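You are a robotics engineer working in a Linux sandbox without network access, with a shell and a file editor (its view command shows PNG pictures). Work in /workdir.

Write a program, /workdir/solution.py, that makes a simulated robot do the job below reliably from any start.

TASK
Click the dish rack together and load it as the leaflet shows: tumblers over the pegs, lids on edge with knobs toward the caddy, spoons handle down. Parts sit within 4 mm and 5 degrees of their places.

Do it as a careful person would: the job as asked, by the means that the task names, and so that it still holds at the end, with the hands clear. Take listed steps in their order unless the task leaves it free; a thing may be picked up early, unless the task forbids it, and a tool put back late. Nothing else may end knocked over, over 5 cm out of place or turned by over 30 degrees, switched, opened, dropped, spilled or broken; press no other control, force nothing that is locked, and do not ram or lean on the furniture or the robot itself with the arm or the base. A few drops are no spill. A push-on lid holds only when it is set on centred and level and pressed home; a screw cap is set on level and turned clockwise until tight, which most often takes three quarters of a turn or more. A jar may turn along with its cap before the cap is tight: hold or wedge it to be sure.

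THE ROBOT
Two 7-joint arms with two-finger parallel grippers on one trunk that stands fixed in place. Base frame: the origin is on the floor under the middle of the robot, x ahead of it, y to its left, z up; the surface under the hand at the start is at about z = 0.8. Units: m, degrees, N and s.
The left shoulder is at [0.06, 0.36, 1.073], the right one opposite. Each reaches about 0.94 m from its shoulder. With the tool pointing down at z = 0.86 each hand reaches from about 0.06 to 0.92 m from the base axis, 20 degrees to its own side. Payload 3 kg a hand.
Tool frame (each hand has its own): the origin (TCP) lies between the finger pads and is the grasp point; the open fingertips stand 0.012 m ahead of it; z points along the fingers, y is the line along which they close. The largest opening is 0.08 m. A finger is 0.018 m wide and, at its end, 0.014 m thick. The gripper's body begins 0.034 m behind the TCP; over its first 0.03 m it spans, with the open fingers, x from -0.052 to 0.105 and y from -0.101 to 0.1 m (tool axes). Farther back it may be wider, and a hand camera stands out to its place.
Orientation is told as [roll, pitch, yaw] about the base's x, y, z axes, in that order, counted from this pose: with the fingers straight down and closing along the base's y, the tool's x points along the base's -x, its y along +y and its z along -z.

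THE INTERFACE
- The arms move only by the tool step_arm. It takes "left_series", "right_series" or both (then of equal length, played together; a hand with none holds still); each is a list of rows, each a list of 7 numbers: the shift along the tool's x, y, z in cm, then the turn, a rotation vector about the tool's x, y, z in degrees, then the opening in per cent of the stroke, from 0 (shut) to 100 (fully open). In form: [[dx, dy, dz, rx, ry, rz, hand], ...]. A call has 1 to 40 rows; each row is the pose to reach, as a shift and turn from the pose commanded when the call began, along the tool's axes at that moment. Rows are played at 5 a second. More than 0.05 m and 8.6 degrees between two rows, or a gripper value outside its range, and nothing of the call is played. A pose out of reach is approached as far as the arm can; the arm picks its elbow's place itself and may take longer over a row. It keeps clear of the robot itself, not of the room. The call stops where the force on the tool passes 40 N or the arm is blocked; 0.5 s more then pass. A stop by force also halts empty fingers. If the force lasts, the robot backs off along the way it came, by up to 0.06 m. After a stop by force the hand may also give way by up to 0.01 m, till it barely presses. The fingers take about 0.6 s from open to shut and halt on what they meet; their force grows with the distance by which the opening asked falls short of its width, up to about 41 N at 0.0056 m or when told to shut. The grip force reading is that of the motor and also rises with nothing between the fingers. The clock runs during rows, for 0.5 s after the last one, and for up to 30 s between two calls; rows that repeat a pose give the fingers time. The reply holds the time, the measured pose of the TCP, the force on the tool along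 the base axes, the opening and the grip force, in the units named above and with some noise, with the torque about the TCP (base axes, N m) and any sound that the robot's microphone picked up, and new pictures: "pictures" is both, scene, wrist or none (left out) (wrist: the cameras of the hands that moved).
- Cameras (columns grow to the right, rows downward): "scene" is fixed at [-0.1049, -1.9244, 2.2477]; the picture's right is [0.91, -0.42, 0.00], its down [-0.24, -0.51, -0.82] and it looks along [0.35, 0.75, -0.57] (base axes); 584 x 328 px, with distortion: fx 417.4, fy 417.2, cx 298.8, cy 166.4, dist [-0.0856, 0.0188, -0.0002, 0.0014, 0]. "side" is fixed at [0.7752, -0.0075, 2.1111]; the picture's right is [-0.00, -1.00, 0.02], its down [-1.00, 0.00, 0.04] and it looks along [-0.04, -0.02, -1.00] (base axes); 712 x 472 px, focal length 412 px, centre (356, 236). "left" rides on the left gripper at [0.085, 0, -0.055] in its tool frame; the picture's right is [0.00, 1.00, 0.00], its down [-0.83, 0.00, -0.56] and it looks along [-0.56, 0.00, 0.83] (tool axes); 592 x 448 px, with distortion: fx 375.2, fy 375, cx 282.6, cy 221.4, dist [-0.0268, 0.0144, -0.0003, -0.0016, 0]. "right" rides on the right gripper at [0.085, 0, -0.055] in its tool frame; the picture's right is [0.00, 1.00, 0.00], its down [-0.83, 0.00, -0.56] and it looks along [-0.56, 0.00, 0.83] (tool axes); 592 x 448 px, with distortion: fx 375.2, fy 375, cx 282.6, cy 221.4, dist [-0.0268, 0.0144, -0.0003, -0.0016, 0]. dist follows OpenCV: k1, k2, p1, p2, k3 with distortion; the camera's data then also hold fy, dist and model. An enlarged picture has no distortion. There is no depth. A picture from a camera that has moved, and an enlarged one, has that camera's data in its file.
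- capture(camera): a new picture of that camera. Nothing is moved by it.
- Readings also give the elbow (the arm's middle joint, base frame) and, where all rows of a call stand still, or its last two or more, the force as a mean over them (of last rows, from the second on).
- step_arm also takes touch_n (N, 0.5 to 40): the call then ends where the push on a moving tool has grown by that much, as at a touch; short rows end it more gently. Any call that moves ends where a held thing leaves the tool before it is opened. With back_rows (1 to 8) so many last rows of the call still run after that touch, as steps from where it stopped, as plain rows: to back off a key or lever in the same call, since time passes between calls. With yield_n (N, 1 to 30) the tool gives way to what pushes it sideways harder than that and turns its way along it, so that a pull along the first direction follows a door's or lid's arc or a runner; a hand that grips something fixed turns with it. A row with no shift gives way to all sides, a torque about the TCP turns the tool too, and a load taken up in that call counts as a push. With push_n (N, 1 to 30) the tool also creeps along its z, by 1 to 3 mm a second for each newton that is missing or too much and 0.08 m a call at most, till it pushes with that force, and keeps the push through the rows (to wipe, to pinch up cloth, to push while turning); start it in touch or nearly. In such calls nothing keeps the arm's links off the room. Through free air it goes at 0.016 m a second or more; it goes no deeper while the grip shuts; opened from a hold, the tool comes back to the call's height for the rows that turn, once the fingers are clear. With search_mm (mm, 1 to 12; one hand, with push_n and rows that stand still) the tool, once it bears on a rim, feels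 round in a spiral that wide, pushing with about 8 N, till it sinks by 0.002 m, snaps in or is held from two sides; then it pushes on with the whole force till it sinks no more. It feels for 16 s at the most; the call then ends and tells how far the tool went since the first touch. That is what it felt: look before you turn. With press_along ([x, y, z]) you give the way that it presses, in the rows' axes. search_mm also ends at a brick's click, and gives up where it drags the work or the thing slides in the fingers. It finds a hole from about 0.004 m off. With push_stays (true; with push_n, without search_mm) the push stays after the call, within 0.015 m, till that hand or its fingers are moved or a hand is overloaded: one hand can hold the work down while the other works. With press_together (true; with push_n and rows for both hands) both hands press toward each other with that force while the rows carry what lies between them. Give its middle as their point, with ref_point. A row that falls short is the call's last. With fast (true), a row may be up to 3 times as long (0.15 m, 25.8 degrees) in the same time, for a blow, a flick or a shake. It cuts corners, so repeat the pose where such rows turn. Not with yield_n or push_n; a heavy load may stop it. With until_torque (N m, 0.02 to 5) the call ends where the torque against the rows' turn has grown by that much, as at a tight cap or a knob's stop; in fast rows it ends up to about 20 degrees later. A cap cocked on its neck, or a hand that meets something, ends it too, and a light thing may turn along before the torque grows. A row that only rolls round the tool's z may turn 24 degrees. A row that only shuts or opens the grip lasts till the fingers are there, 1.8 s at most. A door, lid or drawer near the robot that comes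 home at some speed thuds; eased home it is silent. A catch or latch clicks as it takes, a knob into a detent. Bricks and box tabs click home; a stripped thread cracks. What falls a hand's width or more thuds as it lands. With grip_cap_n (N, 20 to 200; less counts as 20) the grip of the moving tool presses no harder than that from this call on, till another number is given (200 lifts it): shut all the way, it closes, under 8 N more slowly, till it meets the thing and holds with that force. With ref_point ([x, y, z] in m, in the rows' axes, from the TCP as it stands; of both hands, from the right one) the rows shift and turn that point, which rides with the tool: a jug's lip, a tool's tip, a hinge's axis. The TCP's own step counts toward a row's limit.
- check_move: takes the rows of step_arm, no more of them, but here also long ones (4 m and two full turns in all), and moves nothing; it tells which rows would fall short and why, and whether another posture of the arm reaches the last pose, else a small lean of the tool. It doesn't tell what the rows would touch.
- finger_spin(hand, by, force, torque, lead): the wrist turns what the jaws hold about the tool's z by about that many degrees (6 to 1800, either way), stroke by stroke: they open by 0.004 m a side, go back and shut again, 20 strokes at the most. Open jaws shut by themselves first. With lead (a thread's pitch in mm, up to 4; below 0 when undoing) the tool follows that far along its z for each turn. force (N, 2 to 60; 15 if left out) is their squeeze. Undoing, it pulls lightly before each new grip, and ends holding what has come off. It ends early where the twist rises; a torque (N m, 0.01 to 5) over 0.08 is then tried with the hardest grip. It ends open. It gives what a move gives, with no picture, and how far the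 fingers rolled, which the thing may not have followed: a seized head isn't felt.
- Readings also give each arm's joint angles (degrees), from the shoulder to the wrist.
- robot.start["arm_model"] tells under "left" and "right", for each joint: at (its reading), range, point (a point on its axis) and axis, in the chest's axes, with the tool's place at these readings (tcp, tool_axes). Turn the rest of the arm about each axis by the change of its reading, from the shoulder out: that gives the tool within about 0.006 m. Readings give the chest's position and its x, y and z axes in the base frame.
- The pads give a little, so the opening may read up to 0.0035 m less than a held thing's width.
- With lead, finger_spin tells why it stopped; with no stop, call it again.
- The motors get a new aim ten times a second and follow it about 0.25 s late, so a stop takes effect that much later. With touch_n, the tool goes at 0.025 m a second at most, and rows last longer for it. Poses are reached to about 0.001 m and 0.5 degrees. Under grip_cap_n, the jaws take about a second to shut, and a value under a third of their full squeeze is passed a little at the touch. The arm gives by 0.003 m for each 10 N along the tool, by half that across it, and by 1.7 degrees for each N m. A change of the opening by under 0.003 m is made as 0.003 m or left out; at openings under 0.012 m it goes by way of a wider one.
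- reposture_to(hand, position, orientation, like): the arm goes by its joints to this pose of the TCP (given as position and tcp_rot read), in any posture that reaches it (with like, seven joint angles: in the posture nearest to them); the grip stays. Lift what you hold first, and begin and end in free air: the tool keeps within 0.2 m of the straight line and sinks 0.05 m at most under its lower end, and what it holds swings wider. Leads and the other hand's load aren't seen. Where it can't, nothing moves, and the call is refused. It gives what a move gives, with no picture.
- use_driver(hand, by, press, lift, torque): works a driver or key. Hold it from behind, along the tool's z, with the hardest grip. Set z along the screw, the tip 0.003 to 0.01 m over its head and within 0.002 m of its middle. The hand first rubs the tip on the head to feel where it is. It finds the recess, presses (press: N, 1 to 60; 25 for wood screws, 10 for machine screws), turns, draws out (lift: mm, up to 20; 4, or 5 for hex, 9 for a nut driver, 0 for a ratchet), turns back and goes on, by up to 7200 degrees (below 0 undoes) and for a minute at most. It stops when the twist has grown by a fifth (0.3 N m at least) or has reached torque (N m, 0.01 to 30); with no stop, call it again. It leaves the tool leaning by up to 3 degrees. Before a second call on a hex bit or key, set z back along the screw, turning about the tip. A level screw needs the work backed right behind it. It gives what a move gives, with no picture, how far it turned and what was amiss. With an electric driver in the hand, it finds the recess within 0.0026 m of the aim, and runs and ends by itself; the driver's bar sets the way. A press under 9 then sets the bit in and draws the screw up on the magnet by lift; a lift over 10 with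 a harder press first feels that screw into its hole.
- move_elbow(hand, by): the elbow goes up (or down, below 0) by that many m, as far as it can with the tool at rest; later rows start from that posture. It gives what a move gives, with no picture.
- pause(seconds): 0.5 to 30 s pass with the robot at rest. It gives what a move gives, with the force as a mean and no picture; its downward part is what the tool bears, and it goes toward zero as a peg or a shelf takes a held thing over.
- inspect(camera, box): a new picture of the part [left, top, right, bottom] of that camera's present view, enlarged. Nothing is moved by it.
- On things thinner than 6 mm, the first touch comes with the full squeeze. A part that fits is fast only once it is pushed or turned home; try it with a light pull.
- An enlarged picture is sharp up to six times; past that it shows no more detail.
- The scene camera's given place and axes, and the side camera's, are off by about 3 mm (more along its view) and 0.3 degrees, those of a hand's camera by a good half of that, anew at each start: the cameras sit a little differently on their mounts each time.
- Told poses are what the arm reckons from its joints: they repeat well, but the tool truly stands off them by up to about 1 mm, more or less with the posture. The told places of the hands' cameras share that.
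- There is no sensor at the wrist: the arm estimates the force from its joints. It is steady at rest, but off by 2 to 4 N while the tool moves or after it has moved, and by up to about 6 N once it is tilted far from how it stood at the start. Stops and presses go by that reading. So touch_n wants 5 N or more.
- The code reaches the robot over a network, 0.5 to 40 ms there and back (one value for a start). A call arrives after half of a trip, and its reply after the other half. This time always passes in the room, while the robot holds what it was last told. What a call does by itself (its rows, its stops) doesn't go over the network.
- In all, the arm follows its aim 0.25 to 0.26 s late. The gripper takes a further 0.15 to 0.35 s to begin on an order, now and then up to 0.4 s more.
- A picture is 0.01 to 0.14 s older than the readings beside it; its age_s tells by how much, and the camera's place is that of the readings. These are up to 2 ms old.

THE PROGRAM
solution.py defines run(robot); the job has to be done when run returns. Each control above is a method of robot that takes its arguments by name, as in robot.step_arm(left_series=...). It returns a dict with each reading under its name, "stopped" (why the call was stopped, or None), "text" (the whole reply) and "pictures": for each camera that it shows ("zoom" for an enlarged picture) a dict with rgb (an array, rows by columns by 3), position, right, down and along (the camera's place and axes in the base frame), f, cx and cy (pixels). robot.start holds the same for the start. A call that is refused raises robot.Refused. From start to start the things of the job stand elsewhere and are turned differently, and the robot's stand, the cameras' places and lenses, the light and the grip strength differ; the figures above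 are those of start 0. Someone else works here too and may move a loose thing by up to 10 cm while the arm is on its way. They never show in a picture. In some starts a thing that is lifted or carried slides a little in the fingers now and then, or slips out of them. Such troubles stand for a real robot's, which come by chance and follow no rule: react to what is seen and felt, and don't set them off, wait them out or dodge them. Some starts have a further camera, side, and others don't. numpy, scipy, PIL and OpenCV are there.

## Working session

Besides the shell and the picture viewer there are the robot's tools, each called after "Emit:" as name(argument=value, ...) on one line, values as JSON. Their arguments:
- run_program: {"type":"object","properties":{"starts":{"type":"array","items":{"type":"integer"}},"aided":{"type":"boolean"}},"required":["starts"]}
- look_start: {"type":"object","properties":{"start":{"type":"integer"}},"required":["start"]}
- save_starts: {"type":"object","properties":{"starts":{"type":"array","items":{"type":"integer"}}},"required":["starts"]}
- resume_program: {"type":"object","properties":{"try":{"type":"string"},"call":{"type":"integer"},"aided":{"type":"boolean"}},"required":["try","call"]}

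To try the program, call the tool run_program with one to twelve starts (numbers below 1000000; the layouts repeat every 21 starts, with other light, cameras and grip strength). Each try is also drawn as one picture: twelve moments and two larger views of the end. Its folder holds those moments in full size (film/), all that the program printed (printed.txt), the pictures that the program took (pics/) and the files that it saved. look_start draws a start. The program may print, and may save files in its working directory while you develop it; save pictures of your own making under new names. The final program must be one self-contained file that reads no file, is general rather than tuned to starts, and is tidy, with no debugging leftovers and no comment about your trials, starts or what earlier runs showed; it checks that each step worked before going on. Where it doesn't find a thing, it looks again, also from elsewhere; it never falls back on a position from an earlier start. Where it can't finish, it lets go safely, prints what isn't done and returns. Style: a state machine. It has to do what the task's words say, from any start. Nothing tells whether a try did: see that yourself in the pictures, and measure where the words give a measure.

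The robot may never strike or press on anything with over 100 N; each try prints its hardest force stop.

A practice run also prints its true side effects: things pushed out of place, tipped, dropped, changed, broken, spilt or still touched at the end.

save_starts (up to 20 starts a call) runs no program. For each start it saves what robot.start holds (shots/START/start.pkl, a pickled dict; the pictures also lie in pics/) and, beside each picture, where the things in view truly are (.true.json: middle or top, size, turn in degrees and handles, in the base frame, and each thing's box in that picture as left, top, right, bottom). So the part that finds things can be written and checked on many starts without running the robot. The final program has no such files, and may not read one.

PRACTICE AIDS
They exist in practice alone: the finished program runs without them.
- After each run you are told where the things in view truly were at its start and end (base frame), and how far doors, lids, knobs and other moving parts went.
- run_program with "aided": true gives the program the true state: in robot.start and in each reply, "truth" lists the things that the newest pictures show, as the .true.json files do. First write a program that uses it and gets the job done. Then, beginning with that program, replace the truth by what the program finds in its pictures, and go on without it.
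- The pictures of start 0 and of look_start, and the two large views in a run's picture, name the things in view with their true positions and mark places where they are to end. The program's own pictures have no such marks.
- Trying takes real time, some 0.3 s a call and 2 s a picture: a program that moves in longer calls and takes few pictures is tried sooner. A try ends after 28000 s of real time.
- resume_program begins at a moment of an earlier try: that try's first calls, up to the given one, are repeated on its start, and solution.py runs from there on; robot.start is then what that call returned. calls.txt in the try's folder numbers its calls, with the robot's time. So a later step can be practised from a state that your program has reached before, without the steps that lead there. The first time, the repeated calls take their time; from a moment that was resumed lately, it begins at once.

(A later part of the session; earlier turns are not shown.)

View /workdir/v/c.png

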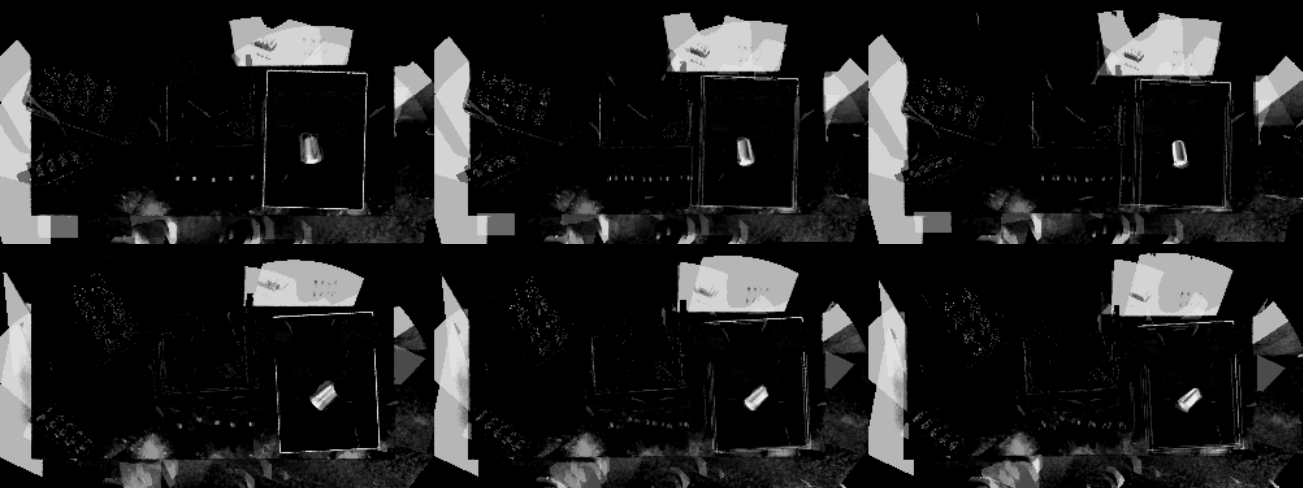

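```bash
cd /workdir && ls && wc -l src/*.py && cat src/00_head.py src/10_shapes.py
```

```text
E3.pkl
cal.py
dev
dv.py
fitshape.py
fs2.py
m1.py
m2.py
m3.py
mk.sh
mont.py
pics
runs
shots
solution.py
src
src_v1
src_v2
src_v3
src_v4
start0
summ.py
sv
v
  108 src/00_head.py
   66 src/10_shapes.py
  252 src/15_parts.py
  432 src/20_vision.py
   99 src/30_kin.py
  295 src/40_arm.py
  466 src/50_job.py
 1718 total
"""Click the dish rack together and load it in the order of its leaflet.

A state machine (class Job) runs the steps. Things are found in the pictures of the two hand
cameras by matching outlines of known parts; grips and paths are chosen against a model of the arms
and of what stands on the table. Units: m, degrees, N. Poses are 4 x 4 matrices in the base frame.
"""
import functools
import itertools
import math
from dataclasses import dataclass, replace

import cv2
import numpy as np
from numpy.linalg import inv, norm
from scipy.linalg import eigvalsh
from scipy.sparse.csgraph import dijkstra
from scipy.spatial import ConvexHull
from scipy.spatial.distance import cdist
from scipy.spatial.transform import Rotation

TABLE, TABLE_FRONT, TABLE_LEFT = 0.8, 0.42, 0.5
LEFT_WALL, BACK_WALL = 0.64, 1.17


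class Trouble(Exception):
    """A step can't go on as planned."""


# ---------------------------------------------------------------- geometry

def pose(x=0.0, y=0.0, z=0.0, rx=0.0, ry=0.0, rz=0.0):
    """A shift and turns about the fixed x, y and z axes, in that order."""
    T = np.eye(4)
    T[:3, :3] = Rotation.from_euler("xyz", [rx, ry, rz], degrees=True).as_matrix()
    T[:3, 3] = x, y, z
    return T


def twist(step):
    """The pose of a six-vector: a shift and a rotation vector in radians."""
    T = np.eye(4)
    T[:3, :3] = Rotation.from_rotvec(step[3:6]).as_matrix()
    T[:3, 3] = step[:3]
    return T


def untwist(T):
    return np.r_[T[:3, 3], Rotation.from_matrix(T[:3, :3]).as_rotvec()]


def carry(T, points):
    """Points moved by a pose, or by each of a stack of poses."""
    shift = T[:3, 3] if T.ndim == 2 else T[..., None, :3, 3]
    return np.asarray(points, float) @ T[..., :3, :3].swapaxes(-1, -2) + shift


def shifted(T, offset):
    out = T.copy()
    out[..., :3, 3] += offset
    return out


def raised(T, height):
    return shifted(T, (0.0, 0.0, height))


def blend(A, B, share):
    return A @ twist(untwist(inv(A) @ B) * share)


def apart(A, B):
    """Distance and angle between two poses."""
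    step = untwist(inv(A) @ B)
    return float(norm(step[:3])), math.degrees(norm(step[3:]))


def unit(v):
    v = np.asarray(v, float)
    return v / (norm(v, axis=-1, keepdims=True) + 1e-12)


def angle(a, b):
    return math.degrees(math.acos(np.clip(unit(a) @ unit(b), -1.0, 1.0)))


def wrap(degrees, period=360.0):
    return (degrees + period / 2) % period - period / 2


def heading(T):
    return math.degrees(math.atan2(T[1, 0], T[0, 0]))


def roll_pitch_yaw(T):
    """A tool pose's orientation as the robot counts it."""
    R = T @ pose(ry=180)
    yaw = heading(R)
    R = pose(rz=-yaw) @ R
    return [math.degrees(math.atan2(-R[1, 2], R[1, 1])), math.degrees(math.atan2(-R[2, 0], R[0, 0])), yaw]


def lean(T):
    return angle(T[:3, 2], (0, 0, 1))


def tool(point, azimuth=0.0, tilt=0.0, flipped=False):
    """The TCP at a point, fingers down but swung by tilt toward the azimuth; the camera trails unless flipped."""
    return pose(*point, ry=-tilt, rz=azimuth) @ pose(ry=180, rz=180 if flipped else 0)


# ---------------------------------------------------------------- shapes: unions of convex pieces

def block(x, y, z, bevel=0.0):
    """Corners of a box from its ranges in mm; a single number stands for the range from minus to plus it."""
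    spans = np.array([(-s, s) if np.isscalar(s) else s for s in (x, y, z)], float)
    cuts = [np.eye(3)[k] == 0 for k in range(3)] if bevel else [np.zeros(3)]
    return np.vstack([list(itertools.product(*(spans + np.outer(cut, (bevel, -bevel))))) for cut in cuts]) / 1000


def lathe(profile, x=0.0, y=0.0, sides=32):
    """A convex turned piece from (radius, height) pairs in mm."""
    a = np.arange(sides) * 2 * math.pi / sides
    return np.vstack([np.c_[x + r * np.cos(a), y + r * np.sin(a), np.full(sides, z)] for r, z in profile]) / 1000


def slabs(profile, half):
    """An upright plate from (half width, height) pairs in mm, as a stack of convex slabs."""
    return [np.array([(s * w, t * half, z) for w, z in pair for s in (-1, 1) for t in (-1, 1)]) / 1000
            for pair in zip(profile, profile[1:]) if pair[1][1] > pair[0][1]]


def wire(path, radius):
    """A round wire along a path in mm, as a chain of rods."""
    path = np.array(path, float)
    a = np.arange(12)[:, None] * math.pi / 6
    along = unit(np.gradient(path, axis=0))
    u = unit(np.cross(along, (0, 1, 0)))
    rings = [p + radius * (np.cos(a) * s + np.sin(a) * np.cross(t, s)) for p, t, s in zip(path, along, u)]
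    return [np.vstack(pair) / 1000 for pair in zip(rings, rings[1:])]


class Solid:
    """A body to keep clear of; skin holds points all over its surface."""

    def __init__(self, pieces, grain=0.012):
        self.pieces = pieces
        hulls = [ConvexHull(piece) for piece in pieces]
        planes = [np.unique(hull.equations.round(4), axis=0) for hull in hulls]
        self.starts = np.cumsum([0] + [len(p) for p in planes[:-1]])
        self.planes = np.vstack(planes).T.astype(np.float32)
        self.corners = np.vstack(pieces)
        self.low, self.high = self.corners.min(0), self.corners.max(0)
        self.middle = (self.low + self.high) / 2
        shares = np.array([(a, b, 24 - a - b) for a in range(25) for b in range(25 - a)]) / 24
        skin = np.vstack([(shares @ hull.points[hull.simplices]).reshape(-1, 3) for hull in hulls])
        skin = skin[np.argsort(-norm(skin - self.middle, axis=1))]
        self.skin = skin[np.unique(np.floor(skin / grain), axis=0, return_index=True)[1]]

    def distance(self, points, within):
        """A lower bound of the points' distances, tight where it is less than within."""
        out = np.maximum(self.low - points, points - self.high).max(-1)
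        near = out < within
        sides = points[near].astype(np.float32) @ self.planes[:3] + self.planes[3]
        out[near] = np.maximum.reduceat(sides, self.starts, axis=1).min(1)
        return out

    def hides(self, eye, points):
        """Which points lie behind the body, seen from the eye."""
        here = eye.astype(np.float32) @ self.planes[:3] + self.planes[3]
        rise = points.astype(np.float32) @ self.planes[:3] + self.planes[3] - here + 1e-9
        crossing = -here / rise
        enter = np.maximum.reduceat(np.where(rise < 0, crossing, 0), self.starts, axis=1)
        leave = np.minimum.reduceat(np.where(rise > 0, crossing, 1), self.starts, axis=1)
        return (np.maximum(enter, 0) < np.minimum(leave, 0.995)).any(1)
```

```bash
cd /workdir && cat src/15_parts.py
```

```text
# ---------------------------------------------------------------- the parts

@dataclass(frozen=True)
class Stuff:
    """A material: its ranges of the three tones, and the mix of red, green and blue that falls across its edge."""
    ranges: tuple
    edge: tuple = None

    def likeness(self, tones):
        low, high = np.array(self.ranges, np.float32).T
        return np.clip(0.5 + np.minimum(tones - low, high - tones) / (0.35, 0.14, 0.14), 0, 1).min(-1)


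PALE = Stuff(((-0.2, 9), (0.18, 0.75), (-9, 0.3)), (0, 0, 1))
BLACK = Stuff(((-9, -0.65), (0.1, 0.8), (-9, 0.3)), (-0.33, -0.33, -0.33))
STEEL = Stuff(((-0.55, 9), (0.15, 0.75), (-9, 0.3)))
RED = Stuff(((-9, 9), (-9, 0), (0.55, 9)), (1, -1, 0))
BLUE = Stuff(((-9, 9), (0.75, 9), (-9, 0)), (-1, 0, 1))
MIRROR = Stuff(())


@dataclass
class Grip:
    """A tool pose in the thing's frame, the width it closes on, the opening to come with, and a handicap."""
    T: np.ndarray
    width: float
    opening: float
    cost: float = 0.0


@dataclass(eq=False)
class Rest:
    """A way to lie on the table: the pose over a point of it, the turns to look for, and other marks if it has."""
    T: np.ndarray
    yaws: tuple
    marks: list = ()


@dataclass(eq=False)
class Kind:
    """A type of thing.

    Marks are its visible pieces by stuff, and the screen is what of itself may hide them. It is set down in its rests
    and may land in its falls. Turned about its z by any of twins it is the same. Proof is the share of its contour
    that the pictures must bear out. It sinks into its seat by depth, and the empty hand waits hover away from it.
    """
    name: str
    solid: Solid
    marks: list = ()
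    rests: list = ()
    grips: list = ()
    twins: tuple = (0, 180)
    proof: float = 0.5
    depth: float = 0.0
    hover: float = 0.1
    screen: Solid = None
    falls: list = ()

    @property
    def lift(self):
        return max(self.depth + 0.035, 0.05)

    def alike(self, places):
        """The poses, for each of these, in which it fills the same room."""
        return np.array([T @ pose(rz=turn) for T in places for turn in self.twins])


@dataclass(eq=False)
class Thing:
    kind: Kind
    T: np.ndarray

    @property
    def middle(self):
        return carry(self.T, self.kind.solid.middle)

    @property
    def foot(self):
        return np.r_[self.middle[:2], carry(self.T, self.kind.solid.corners)[:, 2].min()]

    @property
    def screens(self):
        return [Thing(Kind("screen", self.kind.screen), self.T)] if self.kind.screen else []

    def hides(self, eye, points):
        T = inv(self.T)
        return self.kind.solid.hides(carry(T, eye), carry(T, points))

    def doubles(self, other):
        """Whether it would stand inside the other, or fill much the same room as another of its kind."""
        solid, T = other.kind.solid, inv(other.T) @ self.T
        if other.kind is not self.kind:
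            return solid.distance(carry(T, [self.kind.solid.middle]), 0.01)[0] < -0.004
        boxed = np.abs(carry(T, solid.skin) - solid.middle) < (solid.high - solid.low) / 2 + 0.004
        return boxed.all(1).mean() > 0.2


def pinches(point, azimuth, tilts, width, opening, cost=0.0, rise=0.0):
    """Grips at a point in mm that close across the azimuth and lean along it, with the camera on either side."""
    return [Grip(raised(tool(np.array(point) / 1000, azimuth, tilt, flipped), rise * abs(math.sin(math.radians(tilt)))),
                 width / 1000, opening / 1000, cost + (tilt / 50) ** 2) for tilt in tilts for flipped in (False, True)]


def tray(x, y, floor, top, side, end):
    """A floor and four walls, of which side and end are the thicknesses."""
    walls = [(sorted((s * x, s * (x - side))), y) for s in (-1, 1)] + [(x, sorted((s * y, s * (y - end)))) for s in (-1, 1)]
    return [block(x, y, floor)] + [block(*wall, (floor[0], top), min(side, end) / 4) for wall in walls]


def rounded(x, y, radius, profile):
    """A box with rounded corners from (inset, height) pairs in mm."""
    return np.vstack([lathe([(radius - inset, z) for inset, z in profile], sx * (x - radius), sy * (y - radius), 16)
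                      for sx in (-1, 1) for sy in (-1, 1)])


def lid(name, radius):
    def shape(sides):
        dome = [(radius - 2, 0), (radius, 2), (radius, 3.8), (0.85 * radius, 6), (0.7 * radius, 8),
                (0.4 * radius, 11.6), (10, 13.5)]
        return [lathe(profile, sides=sides) for profile in (dome, [(10.7, 13.5), (8.6, 17.4)], [(8.6, 17.4), (8.6, 22)],
                                                            [(8.6, 21), (13.1, 24.7), (13.1, 36.2), (10, 38)])]

    grips = [Grip(tool((-0.004, 0, 0.029), 0, tilt), 0.026, 0.046, ((tilt - 34) / 10) ** 2) for tilt in (26, 30, 33, 35)]
    return Kind(name, Solid(shape(16)), [(shape(48), STEEL), (shape(32)[1:], BLACK)], [Rest(pose(), (0,))], grips, ROUND,
                proof=0.65, depth=0.036, screen=Solid([lathe([(radius - 4, 1), (radius - 4, 2.5)])], 1))


ROUND = tuple(range(0, 360, 15))
HALF_TURN, FULL_TURN = tuple(range(0, 180, 3)), tuple(range(0, 360, 4))
PEGS = [(x, y) for x in (48, -48) for y in (100, 0, -100)]
PEG = [(19.2, 14), (12.3, 53.6), (8.3, 58.8)]
PANEL_EDGE = [(80, -18), (80, 0), (100, 0), (100, 12), (96, 18), (88, 31), (85, 39), (84, 46), (84, 64), (85, 71),
              (88, 79), (96, 92), (100, 98), (100, 110), (60, 110), (60, 121), (57, 124)]
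LID_SLOTS = (146, 76, 6, -64)
HOOP = [(24, 19), (27.5, 60.5), (29.5, 64.4), (33.3, 67.1), (43.5, 67.1), (47.4, 64.2), (48.9, 60.6), (54.1, 19)]
HOOPS = [rod for y in LID_SLOTS for side in (-1, 1) for foot, flare in ((8.2, 0), (-6, -7.5))
         for rod in wire([(side * x, y + foot + flare * (z - 19) / 48, z) for x, z in HOOP], 2.4)]
CUP = [(28.8, 0), (22, 78), (20, 80)]
BOWL = carry(pose(0, 0.002, 0.1355, rx=90), lathe([(22.5, -0.5), (22.5, 1), (12, 5)]) * (15.5 / 22.5, 1, 1))
WEDGE = np.array([(x, y, z) for x, z in ((-8, 0), (117, 310), (217, 0)) for y in (-500, 8)]) / 1000
SWINGS = (-30, -15, 0, 15, 30)

BASE = Kind("base", Solid(tray(110, 180, (0, 14), 30, 5, 21) + [lathe(PEG, x, y, 8) for x, y in PEGS], 0.025),
            [([lathe(PEG, x, y, 16) for x, y in PEGS], PALE),
             ([rounded(110, 180, 12, [(2, 7.5), (0, 9.5), (0, 28.3), (2, 30.3)])], BLACK)],
            [Rest(pose(), HALF_TURN)], pinches((107.5, 0, 28), 90, SWINGS, 5, 24, rise=0.009), proof=0.65)
PANEL = Kind("panel", Solid([block(80, 5, (-18, 0)), block(100, 5, (0, 110)), block(60, 5, (110, 124))], 0.02),
             [(slabs(PANEL_EDGE, 4.5), PALE)], [Rest(pose(z=0.024), HALF_TURN)], pinches((0, 0, 114), 0, SWINGS, 10, 34),
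             depth=0.018)
HOLDER = Kind("panel holder", Solid([block(90, 55, (0, 21))]))
BASKET = Kind("basket", Solid(tray(110, 180, (0, 19), 75, 7, 6) + [block(105, (-135, -131), (19, 69))]
                              + [block(sorted((s * 22, s * 56)), (y - 16, y + 11), (19, 70))
                                 for s in (-1, 1) for y in LID_SLOTS], 0.025),
              [(HOOPS, PALE), ([rounded(109.7, 179.7, 10, [(2, z), (0, z + 2), (0, z + 6), (2, z + 8)]) for z in (14, 67)]
                               + [rounded(108, 178, 10, [(0, 16), (0, 70)]), block(67, (162, 177), (0, 14)),
                                  block(67, (-177, -162), (0, 14))], BLACK)],
              [Rest(pose(), HALF_TURN), Rest(pose(rz=180), HALF_TURN)],
              [grip for x in (-107, 107) for y in (0, -35, 35)
               for grip in pinches((x, y, 60), 90, SWINGS, 5, 30, cost=abs(y) / 10, rise=0.008)]
              + pinches((0, 177, 60), 0, SWINGS, 5, 30, cost=2, rise=0.008), (0,),
              proof=0.72, depth=0.016, screen=Solid(tray(103, 173, (0, 1), 72, 1, 1)[1:], 1))
TUMBLER = Kind("tumbler", Solid([lathe(CUP, sides=16)]),
               [([lathe(CUP)], MIRROR), ([lathe([(22.2, 76.5), (22.1, 77.7), (19.5, 80)])], STEEL)],
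               [Rest(pose(), (0,))],
               pinches((0, 0, 67), 0, (0, 12, 24, 36), 46, 74) + pinches((0, 0, 64), 0, (50, 64), 47, 74, cost=2),
               ROUND, depth=0.045, screen=Solid([lathe([(27, 1), (20.5, 76)], sides=12)], 1),
               falls=[Rest(pose(-0.04 * way, 0, 0.0287, ry=95 * way), HALF_TURN[::3], [([lathe(CUP)], STEEL)])
                      for way in (-1, 1)])
LARGE_LID, SMALL_LID = lid("large lid", 75), lid("small lid", 60)
CADDY = Kind("caddy", Solid([block(102.5, sorted((s * 13, s * 18.5)), (0, 85)) for s in (-1, 1)]
                            + [block((max(x - 7, -102.5), min(x + 7, 102.5)), 13, (0, 85))
                               for x in range(-100, 101, 40)], 0.015),
             [([block(102.5, 18.5, (0, 85))], PALE)], [Rest(pose(), HALF_TURN)],
             pinches((20, 0, 82), 90, (-12, 0, 12), 14, 22) + pinches((60, 0, 82), 90, (-12, 0, 12), 14, 22, cost=0.3)
             + pinches((0, 0, 74), 0, SWINGS, 37, 62) + pinches((-60, 0, 76), 0, (30, 45), 37, 56, cost=3),
             proof=0.8, depth=0.056)
SPOON = Kind("spoon", Solid([block(6.5, 5, (0, 92)), block(3, 2, (92, 113)), block(15.5, 4, (113, 158), 3)], 0.01),
             [([block(6.4, 4.7, (0, 92), 1.9)], RED), ([BOWL], STEEL)], [Rest(pose(0, 0.079, 0.005, rx=90), FULL_TURN)],
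             [Grip(pose(0, y, z, rx=90 - tilt) @ pose(rz=turn), 0.012, 0.03, (0.088 - z) * 20) for turn in (-90, 90)
              for y, z, tilt in ((0.009, 0.088, 0), (0.009, 0.05, 0), (0.012, 0.05, 30), (0.012, 0.025, 30), (0.012, 0.07, -30))],
             (0,), depth=0.08, hover=0.055)
MAT = Kind("mat", Solid([block(260, 190, (0, 4))], 0.05))
STAND = Kind("leaflet on its stand", Solid([WEDGE], 0.05), [([WEDGE], STEEL)])
UNSEEN = Kind("unseen things", Solid([block((380, 1200), (-900, 640), (0, 160)),
                                      block((950, 1200), (-900, -100), (0, 320))], 0.3))


@dataclass(eq=False)
class Seat:
    """A place in the leaflet: a pose on the thing in another seat.

    Counted from it, entries are the poses that the hand may aim for and leans those that a thing may settle in.
    Play is how far off it may end.
    """
    name: str
    kind: Kind
    carrier: "Seat" = None
    offset: np.ndarray = None
    entries: list = ()
    play: tuple = (0.0035, 4.0)
    leans: tuple = (pose(),)
    thing: Thing = None
    attempts: int = 0

    @property
    def T(self):
        return self.carrier.thing.T @ self.offset

    def miss(self, thing):
        """How far the thing's middle is from its place, and by how much it is turned."""
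        turn = angle(thing.T[:3, 2], self.T[:3, 2]) if self.kind.twins is ROUND else apart(thing.T, self.T)[1]
        return norm(thing.middle - carry(self.T, self.kind.solid.middle)), turn

    def handicap(self, T):
        """A thing that may go in under any turn is best set as the leaflet draws it."""
        return apart(T, self.T)[1] / 8 if len(self.entries) > 1 else 0.0

    def takes(self, thing):
        return (np.array(self.miss(thing)) < self.play).all()


def lid_seat(number, basket):
    """A lid stands on two rails. It is set down with its foot well forward, so that it settles nearly upright."""
    kind, height = (LARGE_LID, 0.0985) if number < 3 else (SMALL_LID, 0.0813)
    foot = height - 0.031
    entry = pose(0, -foot - 0.001, 0.0013, rx=-1.5) @ pose(y=foot)
    leans = [pose(0, -foot, ahead, rx=turn) @ pose(y=foot) for ahead, turn in ((0, 3), (-0.005, 10), (0.001, -7))]
    return Seat(f"lid {number}", kind, basket, pose(0, LID_SLOTS[number - 1] / 1000, height, rx=90), [entry],
                (0.014, 14.0), leans)


def spoon_seat(number, caddy):
    leans = [pose(rx=rx, ry=ry) for rx, ry in ((0, 0), (6, 0), (-6, 0), (0, 5), (0, -5), (7, 6), (7, -6), (-7, 6), (-7, -6))]
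    entries = [pose(z=z, rz=turn) for z, turn in ((0.006, 0), (0.006, -10), (0.006, -20), (0.018, -21), (0.018, -34))]
    return Seat(f"spoon {number}", SPOON, caddy, pose(0.12 - 0.04 * number, 0, 0.005, rz=180), entries, (0.018, 45.0),
                leans)


def leaflet():
    """The seats in the order in which they are filled. The caddy's bay is at the basket's -y end."""
    home = [pose(z=-0.003)]
    base = Seat("base", BASE)
    basket = Seat("basket", BASKET, base, pose(z=0.142), home)
    caddy = Seat("caddy", CADDY, basket, pose(0, -0.155, 0.019), home)
    return [base,
            *(Seat(f"end panel {n}", PANEL, base, pose(0, y, 0.032), home) for n, y in enumerate((0.1695, -0.1695), 1)),
            *(Seat(f"tumbler {n}", TUMBLER, base, pose(x / 1000, y / 1000, 0.014), home)
              for n, (x, y) in enumerate(PEGS, 1)),
            basket, *(lid_seat(n, basket) for n in range(1, 5)),
            caddy, *(spoon_seat(n, caddy) for n in range(1, 6))]
```

```bash
cd /workdir && cat src/20_vision.py
```

```text
# ---------------------------------------------------------------- pictures

GLOBE = unit([p for p in itertools.product(range(-2, 3), repeat=3) if any(p)])
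LYING_SLACK = (0.01, 0.01, 0.0005, 0.3, 0.3, 8)
ASLANT_SLACK = (0.004, 0.004, 0.003, 3, 3, 3)
VIEW_SLACK = (0.0004, 0.0004, 0.0004, 0.06, 0.06, 0.06)
OTHER_ARM_SLACK = (0.0015, 0.0015, 0.001, 0.2, 0.2, 0.2)


class View:
    """A picture of a hand camera, with the balls of the robot that may stand in it."""

    def __init__(self, picture, arm, balls):
        self.rgb = np.ascontiguousarray(picture["rgb"])
        self.height, self.width = self.rgb.shape[:2]
        self.focal = np.array([picture["f"], picture.get("fy", picture["f"])], float)
        self.centre = np.array([picture["cx"], picture["cy"]], float) - 0.5
        self.dist = np.array(picture.get("dist", np.zeros(5)), float)
        self.told = np.eye(4)
        axes = np.column_stack([picture[k] for k in ("right", "down", "along")])
        self.told[:3, :3] = Rotation.from_matrix(axes).as_matrix()
        self.told[:3, 3] = picture["position"]
        self.arm = arm
        self.robot_depth = np.full((self.height, self.width), np.inf, np.float32)
        centres, radii = self.local(balls[0]), balls[1] + 0.003
        for k in np.argsort(-centres[:, 2]):
            if centres[k, 2] > 0:
                self.fill(self.robot_depth, centres[k] + radii[k] * GLOBE, centres[k, 2])

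    @property
    def T(self):
        return self.told @ self.arm.mount

    def local(self, points):
        return carry(inv(self.T), points)

    def pixels(self, local):
        depth = np.maximum(local[..., 2], 0.005)
        x, y = local[..., 0] / depth, local[..., 1] / depth
        k1, k2, p1, p2, k3 = self.dist
        r = np.minimum(x * x + y * y, 1.5)
        near = r < 1.5
        bent = np.stack([x * k + near * (2 * p1 * x * y + p2 * (r + 2 * x * x)),
                         y * k + near * (p1 * (r + 2 * y * y) + 2 * p2 * x * y)], -1)
        return bent * self.focal + self.centre

    def project(self, points):
        return self.pixels(self.local(points))

    def fill(self, image, local, value):
        corners = cv2.convexHull(np.round(np.clip(self.pixels(local), -2e4, 2e4) * 8).astype(np.int32))
        cv2.fillConvexPoly(image, corners, float(value), shift=3)

    def lookup(self, image, uv):
        u, v = np.moveaxis(np.round(np.clip(uv, 0, (self.width - 1, self.height - 1))).astype(int), -1, 0)
        return image[v, u]

    def sees(self, points, things=()):
        """Which points are in the picture and hidden neither by the robot nor by these things."""
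        local = self.local(points)
        uv = self.pixels(local)
        seen = (local[..., 2] > 0.02) & (uv > 3).all(-1) & (uv < (self.width - 4, self.height - 4)).all(-1)
        seen &= self.lookup(self.robot_depth, uv) > local[..., 2]
        for thing in things:
            seen[seen] = ~thing.hides(self.T[:3, 3], points[seen])
        return seen

    def layer(self, mix):
        """The picture, smoothed a little, as a mix of its colours or, with no mix, in colour."""
        rgb = cv2.GaussianBlur(self.rgb.astype(np.float32) / 255, (0, 0), 0.7)
        return rgb if mix is None else rgb @ np.array(mix, np.float32)

    def tones(self):
        """Lightness, blueness and redness of each pixel against the bare table, as log ratios."""
        log = np.log(cv2.GaussianBlur(self.rgb.astype(np.float32), (0, 0), 1.0) + 6)
        return log @ np.array([(1 / 3, -1, 1), (1 / 3, 0, -1), (1 / 3, 1, 0)], np.float32) - self.arm.table_tone


def sample(image, uv):
    uv = uv.astype(np.float32)
    return cv2.remap(image, uv[..., 0], uv[..., 1], cv2.INTER_LINEAR, borderMode=cv2.BORDER_REPLICATE)


def outline(view, pieces, T, others, spacing=3.0):
    """Visible points on the outer contour of the pieces: their place on the thing and their normal in the picture."""
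    points, normals = [np.zeros((0, 3))], [np.zeros((0, 2))]
    covered = np.zeros((view.height, view.width), np.uint8)
    eye = inv(view.T) @ T
    for piece in pieces:
        local = carry(eye, piece)
        uv = view.pixels(local)
        if local[:, 2].min() < 0.01 or (uv.max(0) < 0).any() or (uv.min(0) > (view.width, view.height)).any():
            continue
        view.fill(covered, local, 1)
        a = cv2.convexHull(uv.astype(np.float32), returnPoints=False).ravel()
        b = np.roll(a, -1)
        edges = uv[b] - uv[a]
        lengths = norm(edges, axis=1) + 1e-9
        ends = np.cumsum(lengths)
        marks = np.arange(spacing / 2, min(ends[-1], 2e4), spacing)
        k = np.searchsorted(ends, marks)
        share = (1 - (ends[k] - marks) / lengths[k])[:, None]
        za, zb = local[a[k], 2:], local[b[k], 2:]
        share = share * za / (share * za + (1 - share) * zb)
        points.append(piece[a[k]] * (1 - share) + piece[b[k]] * share)
        normal = np.c_[edges[k, 1], -edges[k, 0]] / lengths[k, None]
        normals.append(normal * np.sign(((uv[a[k]] - uv.mean(0)) * normal).sum(1))[:, None])
    points, normals = np.vstack(points), np.vstack(normals)
    beside = view.pixels(carry(eye, points)) + 2.0 * normals
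    outer = np.flatnonzero(view.lookup(covered, beside) == 0)
    outer = outer[np.unique(np.floor(beside[outer] / (0.8 * spacing)) @ (1, 1e5), return_index=True)[1]]
    outer = outer[view.sees(carry(T, points[outer]), others)]
    return points[outer], normals[outer]


def edge_offsets(image, uv, normals, reach):
    """How far along each normal the picture's edge lies, and how strong it is."""
    steps = np.arange(-reach - 1.5, reach + 1.6, 0.5)
    tangents = normals[:, ::-1] * (1, -1)
    line = uv[:, None] + steps[None, :, None] * normals[:, None]
    profile = sum(sample(image, line + side * tangents[:, None]) for side in (-1.3, 0, 1.3)) / 3
    fall = profile[:, :-4] - profile[:, 4:]
    fall = norm(fall, axis=-1) / 1.4 if fall.ndim == 3 else fall
    steps = steps[2:-2]
    peak = (fall[:, 1:-1] >= fall[:, :-2]) & (fall[:, 1:-1] > fall[:, 2:])
    k = 1 + np.argmax(peak * fall[:, 1:-1] * np.exp(-0.5 * (steps[1:-1] / reach) ** 2), axis=1)
    rows = np.arange(len(k))
    before, here, after = fall[rows, k - 1], fall[rows, k], fall[rows, k + 1]
    offset = steps[k] + np.clip(0.25 * (after - before) / np.maximum(2 * here - before - after, 1e-6), -0.5, 0.5)
    return offset, np.maximum(here, 0) * peak[rows, k - 1]


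@dataclass
class Guess:
    """Things that, as one body, may be off by slack (m and degrees) along and about the axes of a frame."""
    things: list
    slack: tuple
    frame: np.ndarray = None

    def __post_init__(self):
        if self.frame is None:
            self.frame = pose(*self.things[0].middle)

    def move(self, step):
        return self.frame @ twist(step) @ inv(self.frame)


@dataclass
class Match:
    """The move that fits and the share of the contour that the pictures bear out.

    Weakest is that share among the stretches of contour that fix the least certain level direction.
    """
    move: np.ndarray
    support: float = 0.0
    weakest: float = 0.0


def fit(views, guesses, others=(), exact=None, reach=0.006):
    """Find how the guessed things must move for their marks to lie on the edges in the pictures.

    Every view but the exact one may be a little off as a whole, the more so if it is the other arm's.
    """
    movers = guesses + [Guess([], (0,) * 6 if view is exact else VIEW_SLACK if exact is None or view.arm is exact.arm
                              else OTHER_ARM_SLACK, guesses[0].frame) for view in views]
    others = [other for other in others if all(other not in guess.things for guess in guesses)]
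    sigma = np.concatenate([np.r_[mover.slack[:3], np.radians(mover.slack[3:])] for mover in movers]) + 1e-7
    offset = np.zeros((len(movers), 6))
    layer = functools.cache(View.layer)
    for reach in reach / 2 ** np.arange(round(math.log2(reach / 0.0004))):
        moves = [np.array([mover.move(now + step) for step in 1e-5 * np.eye(7, 6, -1)])
                 for mover, now in zip(movers, offset)]
        parts = [(g, thing.T, Thing(thing.kind, moves[g][0] @ thing.T))
                 for g, guess in enumerate(guesses) for thing in guess.things]
        rows, facts, swelling = [], [], []
        for (g, guessed, thing), (v, view) in itertools.product(parts, enumerate(views, len(guesses))):
            screens = others + thing.screens + [other for _, _, other in parts if other is not thing]
            T = moves[v][0] @ thing.T
            for pieces, stuff in thing.kind.marks:
                points, normals = outline(view, pieces, T, screens)
                if len(points) < 6:
                    continue
                local = view.local(carry(T, points))
                uv, zoom = view.pixels(local), view.focal[0] / np.median(local[:, 2])
                span = float(np.clip(reach * zoom, 2.5, 20))
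                miss, strength = edge_offsets(layer(view, stuff.edge), uv, normals, span)
                row = np.zeros((len(miss), len(movers), 6))
                for k, nudged in ((g, moves[v][0] @ moves[g][1:] @ guessed), (v, moves[v][1:] @ thing.T)):
                    row[:, k] = ((view.project(carry(nudged, points)) - uv) * normals).sum(2).T * 1e5
                rows.append(row.reshape(len(miss), -1))
                facts.append(np.broadcast_arrays(miss, np.clip(strength / 0.04 - 0.3, 0, 1), span / 3.5, g))
                swelling.append(0.2 + 0.0002 * zoom)
        if not rows:
            return [Match(np.eye(4)) for _ in guesses]
        miss, weight, scale, owner = np.hstack(facts)
        J = np.c_[np.vstack(rows), np.repeat(np.eye(len(rows)), [len(row) for row in rows], 0)]
        stiffness = np.r_[sigma, swelling] ** -2
        pull = stiffness * np.r_[offset.ravel(), np.zeros(len(rows))]
        step = np.zeros(J.shape[1])
        for _ in range(8):
            w = 0.1 * weight / (scale ** 2 + (miss - J @ step) ** 2)
            step = np.linalg.solve(J.T * w @ J + np.diag(stiffness), J.T * w @ miss - pull)
        offset = offset + step[:offset.size].reshape(-1, 6)
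    borne = weight * (np.abs(miss - J @ step) < 1.4 * scale)
    matches = []
    for g, guess in enumerate(guesses):
        level = unit(J[owner == g, 6 * g:6 * g + 3]) @ guess.frame[:2, :3].T
        shares = eigvalsh(level.T * borne[owner == g] @ level, level.T @ level + np.eye(2))
        matches.append(Match(guess.move(offset[g]), borne[owner == g].sum() / max(len(level), 1), shares[0]))
    return matches


def settle(views, thing, others, slack, exact=None):
    """Fit a thing that stands level or, if that is borne out clearly better, lies aslant as on the mat's edge."""
    match, = fit(views, [Guess([thing], slack)], others, exact)
    if match.support < 0.8:
        aslant, = fit(views, [Guess([thing], ASLANT_SLACK)], others, exact)
        match = aslant if aslant.support > match.support + 0.1 else match
    return match


# ---------------------------------------------------------------- the table seen from above

class Plan:
    """A grid over the table, in which pictures are redrawn as if seen from straight above."""

    def __init__(self, grain, low=(0.36, -0.92), high=(1.2, 0.66)):
        self.grain, self.low = grain, np.array(low)
        self.xy = np.stack(np.meshgrid(*(np.arange(a, b, grain) for a, b in zip(low, high)), indexing="ij"), -1)

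    def locate(self, view, height):
        """The pixels of the grid's points at a height, and which of them the view sees steeply enough."""
        points = np.dstack([self.xy, np.full(self.xy.shape[:2], TABLE + height)])
        seen = view.T[2, 3] - TABLE > 0.6 * norm(points - view.T[:3, 3], axis=-1)
        uv = np.zeros(self.xy.shape, np.float32)
        uv[seen] = view.project(points[seen])
        seen[seen] = view.sees(points[seen])
        return uv, seen

    def redraw(self, view, image):
        uv, seen = self.locate(view, 0.0)
        return sample(image, uv), seen


def grain_matches(plan, first, second):
    """Places where a patch of the table's grain lies in two redrawn pictures."""
    (a, seen_a), (b, seen_b) = first, second
    both = cv2.erode((seen_a & seen_b).astype(np.uint8), np.ones((37, 37)), borderValue=0)
    pairs = []
    for i, j in np.argwhere(both[::28, ::28]) * 28:
        score = cv2.matchTemplate(b[i - 18:i + 19, j - 18:j + 19], a[i - 11:i + 12, j - 11:j + 12],
                                  cv2.TM_CCOEFF_NORMED)
        u, v = np.unravel_index(score.argmax(), score.shape)
        if score[u, v] > 0.75 and 0 < u < 14 and 0 < v < 14:
            peak = score[u - 1:u + 2, v - 1:v + 2]
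            slope = np.array([peak[2, 1] - peak[0, 1], peak[1, 2] - peak[1, 0]]) / 2
            skew = (peak[0, 2] + peak[2, 0] - peak[0, 0] - peak[2, 2]) / 4
            bend = np.array([[2 * peak[1, 1] - peak[0, 1] - peak[2, 1], skew],
                             [skew, 2 * peak[1, 1] - peak[1, 0] - peak[1, 2]]])
            if np.linalg.eigvalsh(bend)[0] > 0.04:
                pairs.append((plan.xy[i, j], plan.xy[i, j] + plan.grain * (np.linalg.solve(bend, slope) + (u - 7, v - 7))))
    return np.array(pairs).reshape(-1, 2, 2)


def calibrate(views, arms):
    """Correct the cameras' mounts so that all pictures agree on where the table's grain lies."""
    plan = Plan(0.0012)
    drawn = [plan.redraw(view, view.layer(BLACK.edge)) for view in views]
    unknowns = 6 * (len(arms) + len(views))
    rows, misses = [np.zeros((0, unknowns))], [np.zeros(0)]
    for a, b in itertools.combinations(range(len(views)), 2):
        pairs = grain_matches(plan, drawn[a], drawn[b])
        J = np.zeros((len(pairs), 2, unknowns))
        for k, spots, sign in ((a, pairs[:, 0], 1), (b, pairs[:, 1], -1)):
            rays = views[k].local(np.c_[spots, np.full(len(spots), TABLE)])
            for n, step in enumerate(1e-5 * np.eye(6)):
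                T = views[k].T @ twist(step)
                along = rays @ T[:3, :3].T
                moved = T[:2, 3] + along[:, :2] * (TABLE - T[2, 3]) / along[:, 2:]
                for first in (arms.index(views[k].arm), len(arms) + k):
                    J[:, :, 6 * first + n] += sign * (moved - spots) * 1e5
        rows.append(J.reshape(-1, unknowns))
        misses.append((pairs[:, 1] - pairs[:, 0]).ravel())
    J, miss = np.vstack(rows), np.concatenate(misses)
    sigma = np.r_[np.tile(np.repeat([0.0018, 0.003], 3), len(arms)), np.tile(np.repeat([0.0003, 0.0004], 3), len(views))]
    fix = np.zeros(unknowns)
    for scale in np.geomspace(0.003, 0.0003, 10):
        w = 0.3 * scale ** 2 / (scale ** 2 + (miss - J @ fix) ** 2) ** 2
        fix = np.linalg.solve(J.T * w @ J + np.diag(sigma ** -2), J.T * w @ miss)
    for k, arm in enumerate(arms):
        arm.mount = arm.mount @ twist(fix[6 * k:6 * k + 6])


def balance(views, arms):
    """Take each camera's colour of the bare table, which is the commonest warm tone on it."""
    plan = Plan(0.008, (0.44, -0.65), (0.95, 0.48))
    for arm in arms:
        drawn = [plan.redraw(view, view.tones()) for view in views if view.arm is arm]
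        tones = np.vstack([tone[seen] for tone, seen in drawn])
        warm = np.abs(tones[:, 1] - np.percentile(tones[:, 1], 22)) < 0.12
        arm.table_tone = arm.table_tone + np.median(tones[warm], 0)


# ---------------------------------------------------------------- finding things

LEVEL = 0.008


@functools.cache
def probes(kind, rest):
    """For each coloured mark of a thing in one of its rests: points just inside it and points beside it."""
    rng, found = np.random.default_rng(0), []
    for pieces, stuff in rest.marks or kind.marks:
        if stuff.ranges:
            solid = Solid([carry(rest.T, piece) for piece in pieces], 1.0)
            points = rng.uniform(solid.low - (0.012, 0.012, 0), solid.high + (0.012, 0.012, 0), (12000, 3))
            gap = solid.distance(points, 0.02)
            inside, outside = (gap < -0.001) & (gap > -0.008), (gap > 0.005) & (gap < 0.011)
            found.append((stuff, points[inside][:100], points[outside][:100]))
    return found


class Scan:
    """Pictures of a part of the table, searched for things by the stuff that they are made of."""

    def __init__(self, views, known=(), low=(0.38, -0.79), high=(1.12, 0.57)):
        self.views, self.known = views, []
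        self.plan = Plan(0.005, np.subtract(low, 0.3), np.add(high, 0.3))
        self.tones = [view.tones() for view in views]
        self.levels = {}
        for thing in known:
            self.explain(thing)

    def explain(self, thing):
        """Blank the pixels that a known thing accounts for."""
        self.known.append(thing)
        for (view, tones), (pieces, stuff) in itertools.product(zip(self.views, self.tones), thing.kind.marks):
            covered = np.zeros(tones.shape[:2], np.uint8)
            for piece in pieces:
                local = view.local(carry(thing.T, piece))
                if local[:, 2].min() > 0.01:
                    view.fill(covered, local, 1)
            covered = cv2.dilate(covered, np.ones((5, 5))) > 0
            if stuff.ranges:
                covered[covered] = stuff.likeness(tones[covered]) > 0.2
            tones[covered] = -99

    def share(self, stuff, level):
        """How much the points at one height look like the stuff: on average, and in the view that shows it least."""
        if level not in self.levels:
            drawn = [self.plan.locate(view, level * LEVEL) for view in self.views]
            self.levels[level] = [(np.flatnonzero(seen), uv[seen]) for uv, seen in drawn]
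        shape = self.plan.xy.shape[:2]
        total, count, least = np.zeros((3, shape[0] * shape[1]), np.float32) + np.float32([[0], [0.4], [1]])
        for view, tones, (cells, uv) in zip(self.views, self.tones, self.levels[level]):
            like = stuff.likeness(view.lookup(tones, uv))
            total[cells] += like
            count[cells] += 1
            least[cells] = np.minimum(least[cells], like)
        least[count < 1] = 0.3
        return (total / count).reshape(shape), least.reshape(shape)

    def candidates(self, kind, rest):
        """Scores and poses at which the colours fit a thing in one of its rests."""
        share = functools.cache(self.share)
        rows, columns = np.subtract(self.plan.xy.shape[:2], 120)
        best, turns = np.zeros((2, rows, columns), np.float32)
        for yaw in rest.yaws:
            score = np.ones((rows, columns), np.float32)
            for stuff, *sides in probes(kind, rest):
                inside, outside = sums = np.zeros((2, rows, columns), np.float32)
                for side, points in enumerate(sides):
                    cells = np.round(carry(pose(z=0.002, rz=yaw), points) / (self.plan.grain, self.plan.grain, LEVEL))
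                    for i, j, level in np.clip(cells, -60, 60).astype(int) + (60, 60, 0):
                        sums[side] += share(stuff, level)[side][i:i + rows, j:j + columns]
                    sums[side] /= len(points)
                score *= inside * np.maximum(1 - outside, 0) ** 0.25
            turns[score > best] = yaw
            best = np.maximum(best, score)
        best **= 1 / len(probes(kind, rest))
        return [(best[i, j], pose(*self.plan.xy[i + 60, j + 60], TABLE, rz=turns[i, j]) @ rest.T)
                for i, j in np.argwhere((best == cv2.dilate(best, np.ones((7, 7)))) & (best > 0.25))]

    def floor(self, T):
        """The height of the mat if the pose lies over it."""
        spots = [carry(inv(thing.T), T[:3, 3]) * (1, 1, 0) for thing in self.known if thing.kind is MAT]
        return 0.004 if any(MAT.solid.distance(spot[None], 0.01)[0] < 0.0001 for spot in spots) else 0.0

    def free(self, thing):
        return not any(thing.doubles(other) for other in self.known)

    def find(self, kind, count, rests):
        """Add up to count further things of a kind whose colours and contours the pictures bear out."""
        if not count:
            return
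        candidates = [(score, Thing(kind, raised(T, self.floor(T))))
                      for rest in rests for score, T in self.candidates(kind, rest)]
        candidates = (pair for pair in sorted(candidates, key=lambda pair: -pair[0]) if self.free(pair[1]))
        fitted = []
        for score, thing in itertools.islice(candidates, count + 5 * len(rests)):
            for _ in range(3):
                match, = fit(self.views, [Guess([thing], LYING_SLACK)], self.known, reach=0.016)
                before, thing.T = thing.T, match.move @ thing.T
                if np.less(apart(before, thing.T), (0.008, 3)).all():
                    break
            if 0.3 < match.support < 0.8:
                match = settle(self.views, thing, self.known, LYING_SLACK)
                thing.T = match.move @ thing.T
            fitted.append((match.support, score, thing))
        for support, score, thing in sorted(fitted, key=lambda entry: -entry[0] - 1.5 * entry[1]):
            if count and support > kind.proof and self.free(thing):
                self.explain(thing)
                count -= 1

    def patch(self, stuff, zone=True):
        """The points of the largest patch of a stuff on the table, if it is at least as large as a hand."""
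        _, labels, stats, _ = cv2.connectedComponentsWithStats(np.uint8((self.share(stuff, 0)[0] > 0.45) & zone))
        areas = np.r_[0.02, stats[1:, cv2.CC_STAT_AREA] * self.plan.grain ** 2]
        return self.plan.xy[(labels == areas.argmax()) & (labels > 0)]

    def find_furnishings(self):
        """The mat, as the rectangle round the blue patch, and the leaflet, by the left end of its lower edge."""
        blue = self.patch(BLUE)
        pale = self.patch(STEEL, (self.plan.xy[..., 0] > 0.93) & (np.abs(self.plan.xy[..., 1] + 0.4) < 0.42))
        if len(blue) and len(pale):
            middle, _, turn = cv2.minAreaRect(blue.astype(np.float32))
            self.explain(Thing(MAT, pose(*middle, TABLE, rz=wrap(turn, 90))))
            front = np.percentile(pale[:, 0], 2)
            self.explain(Thing(STAND, pose(front, pale[pale[:, 0] < front + 0.05, 1].max(), TABLE)))
```

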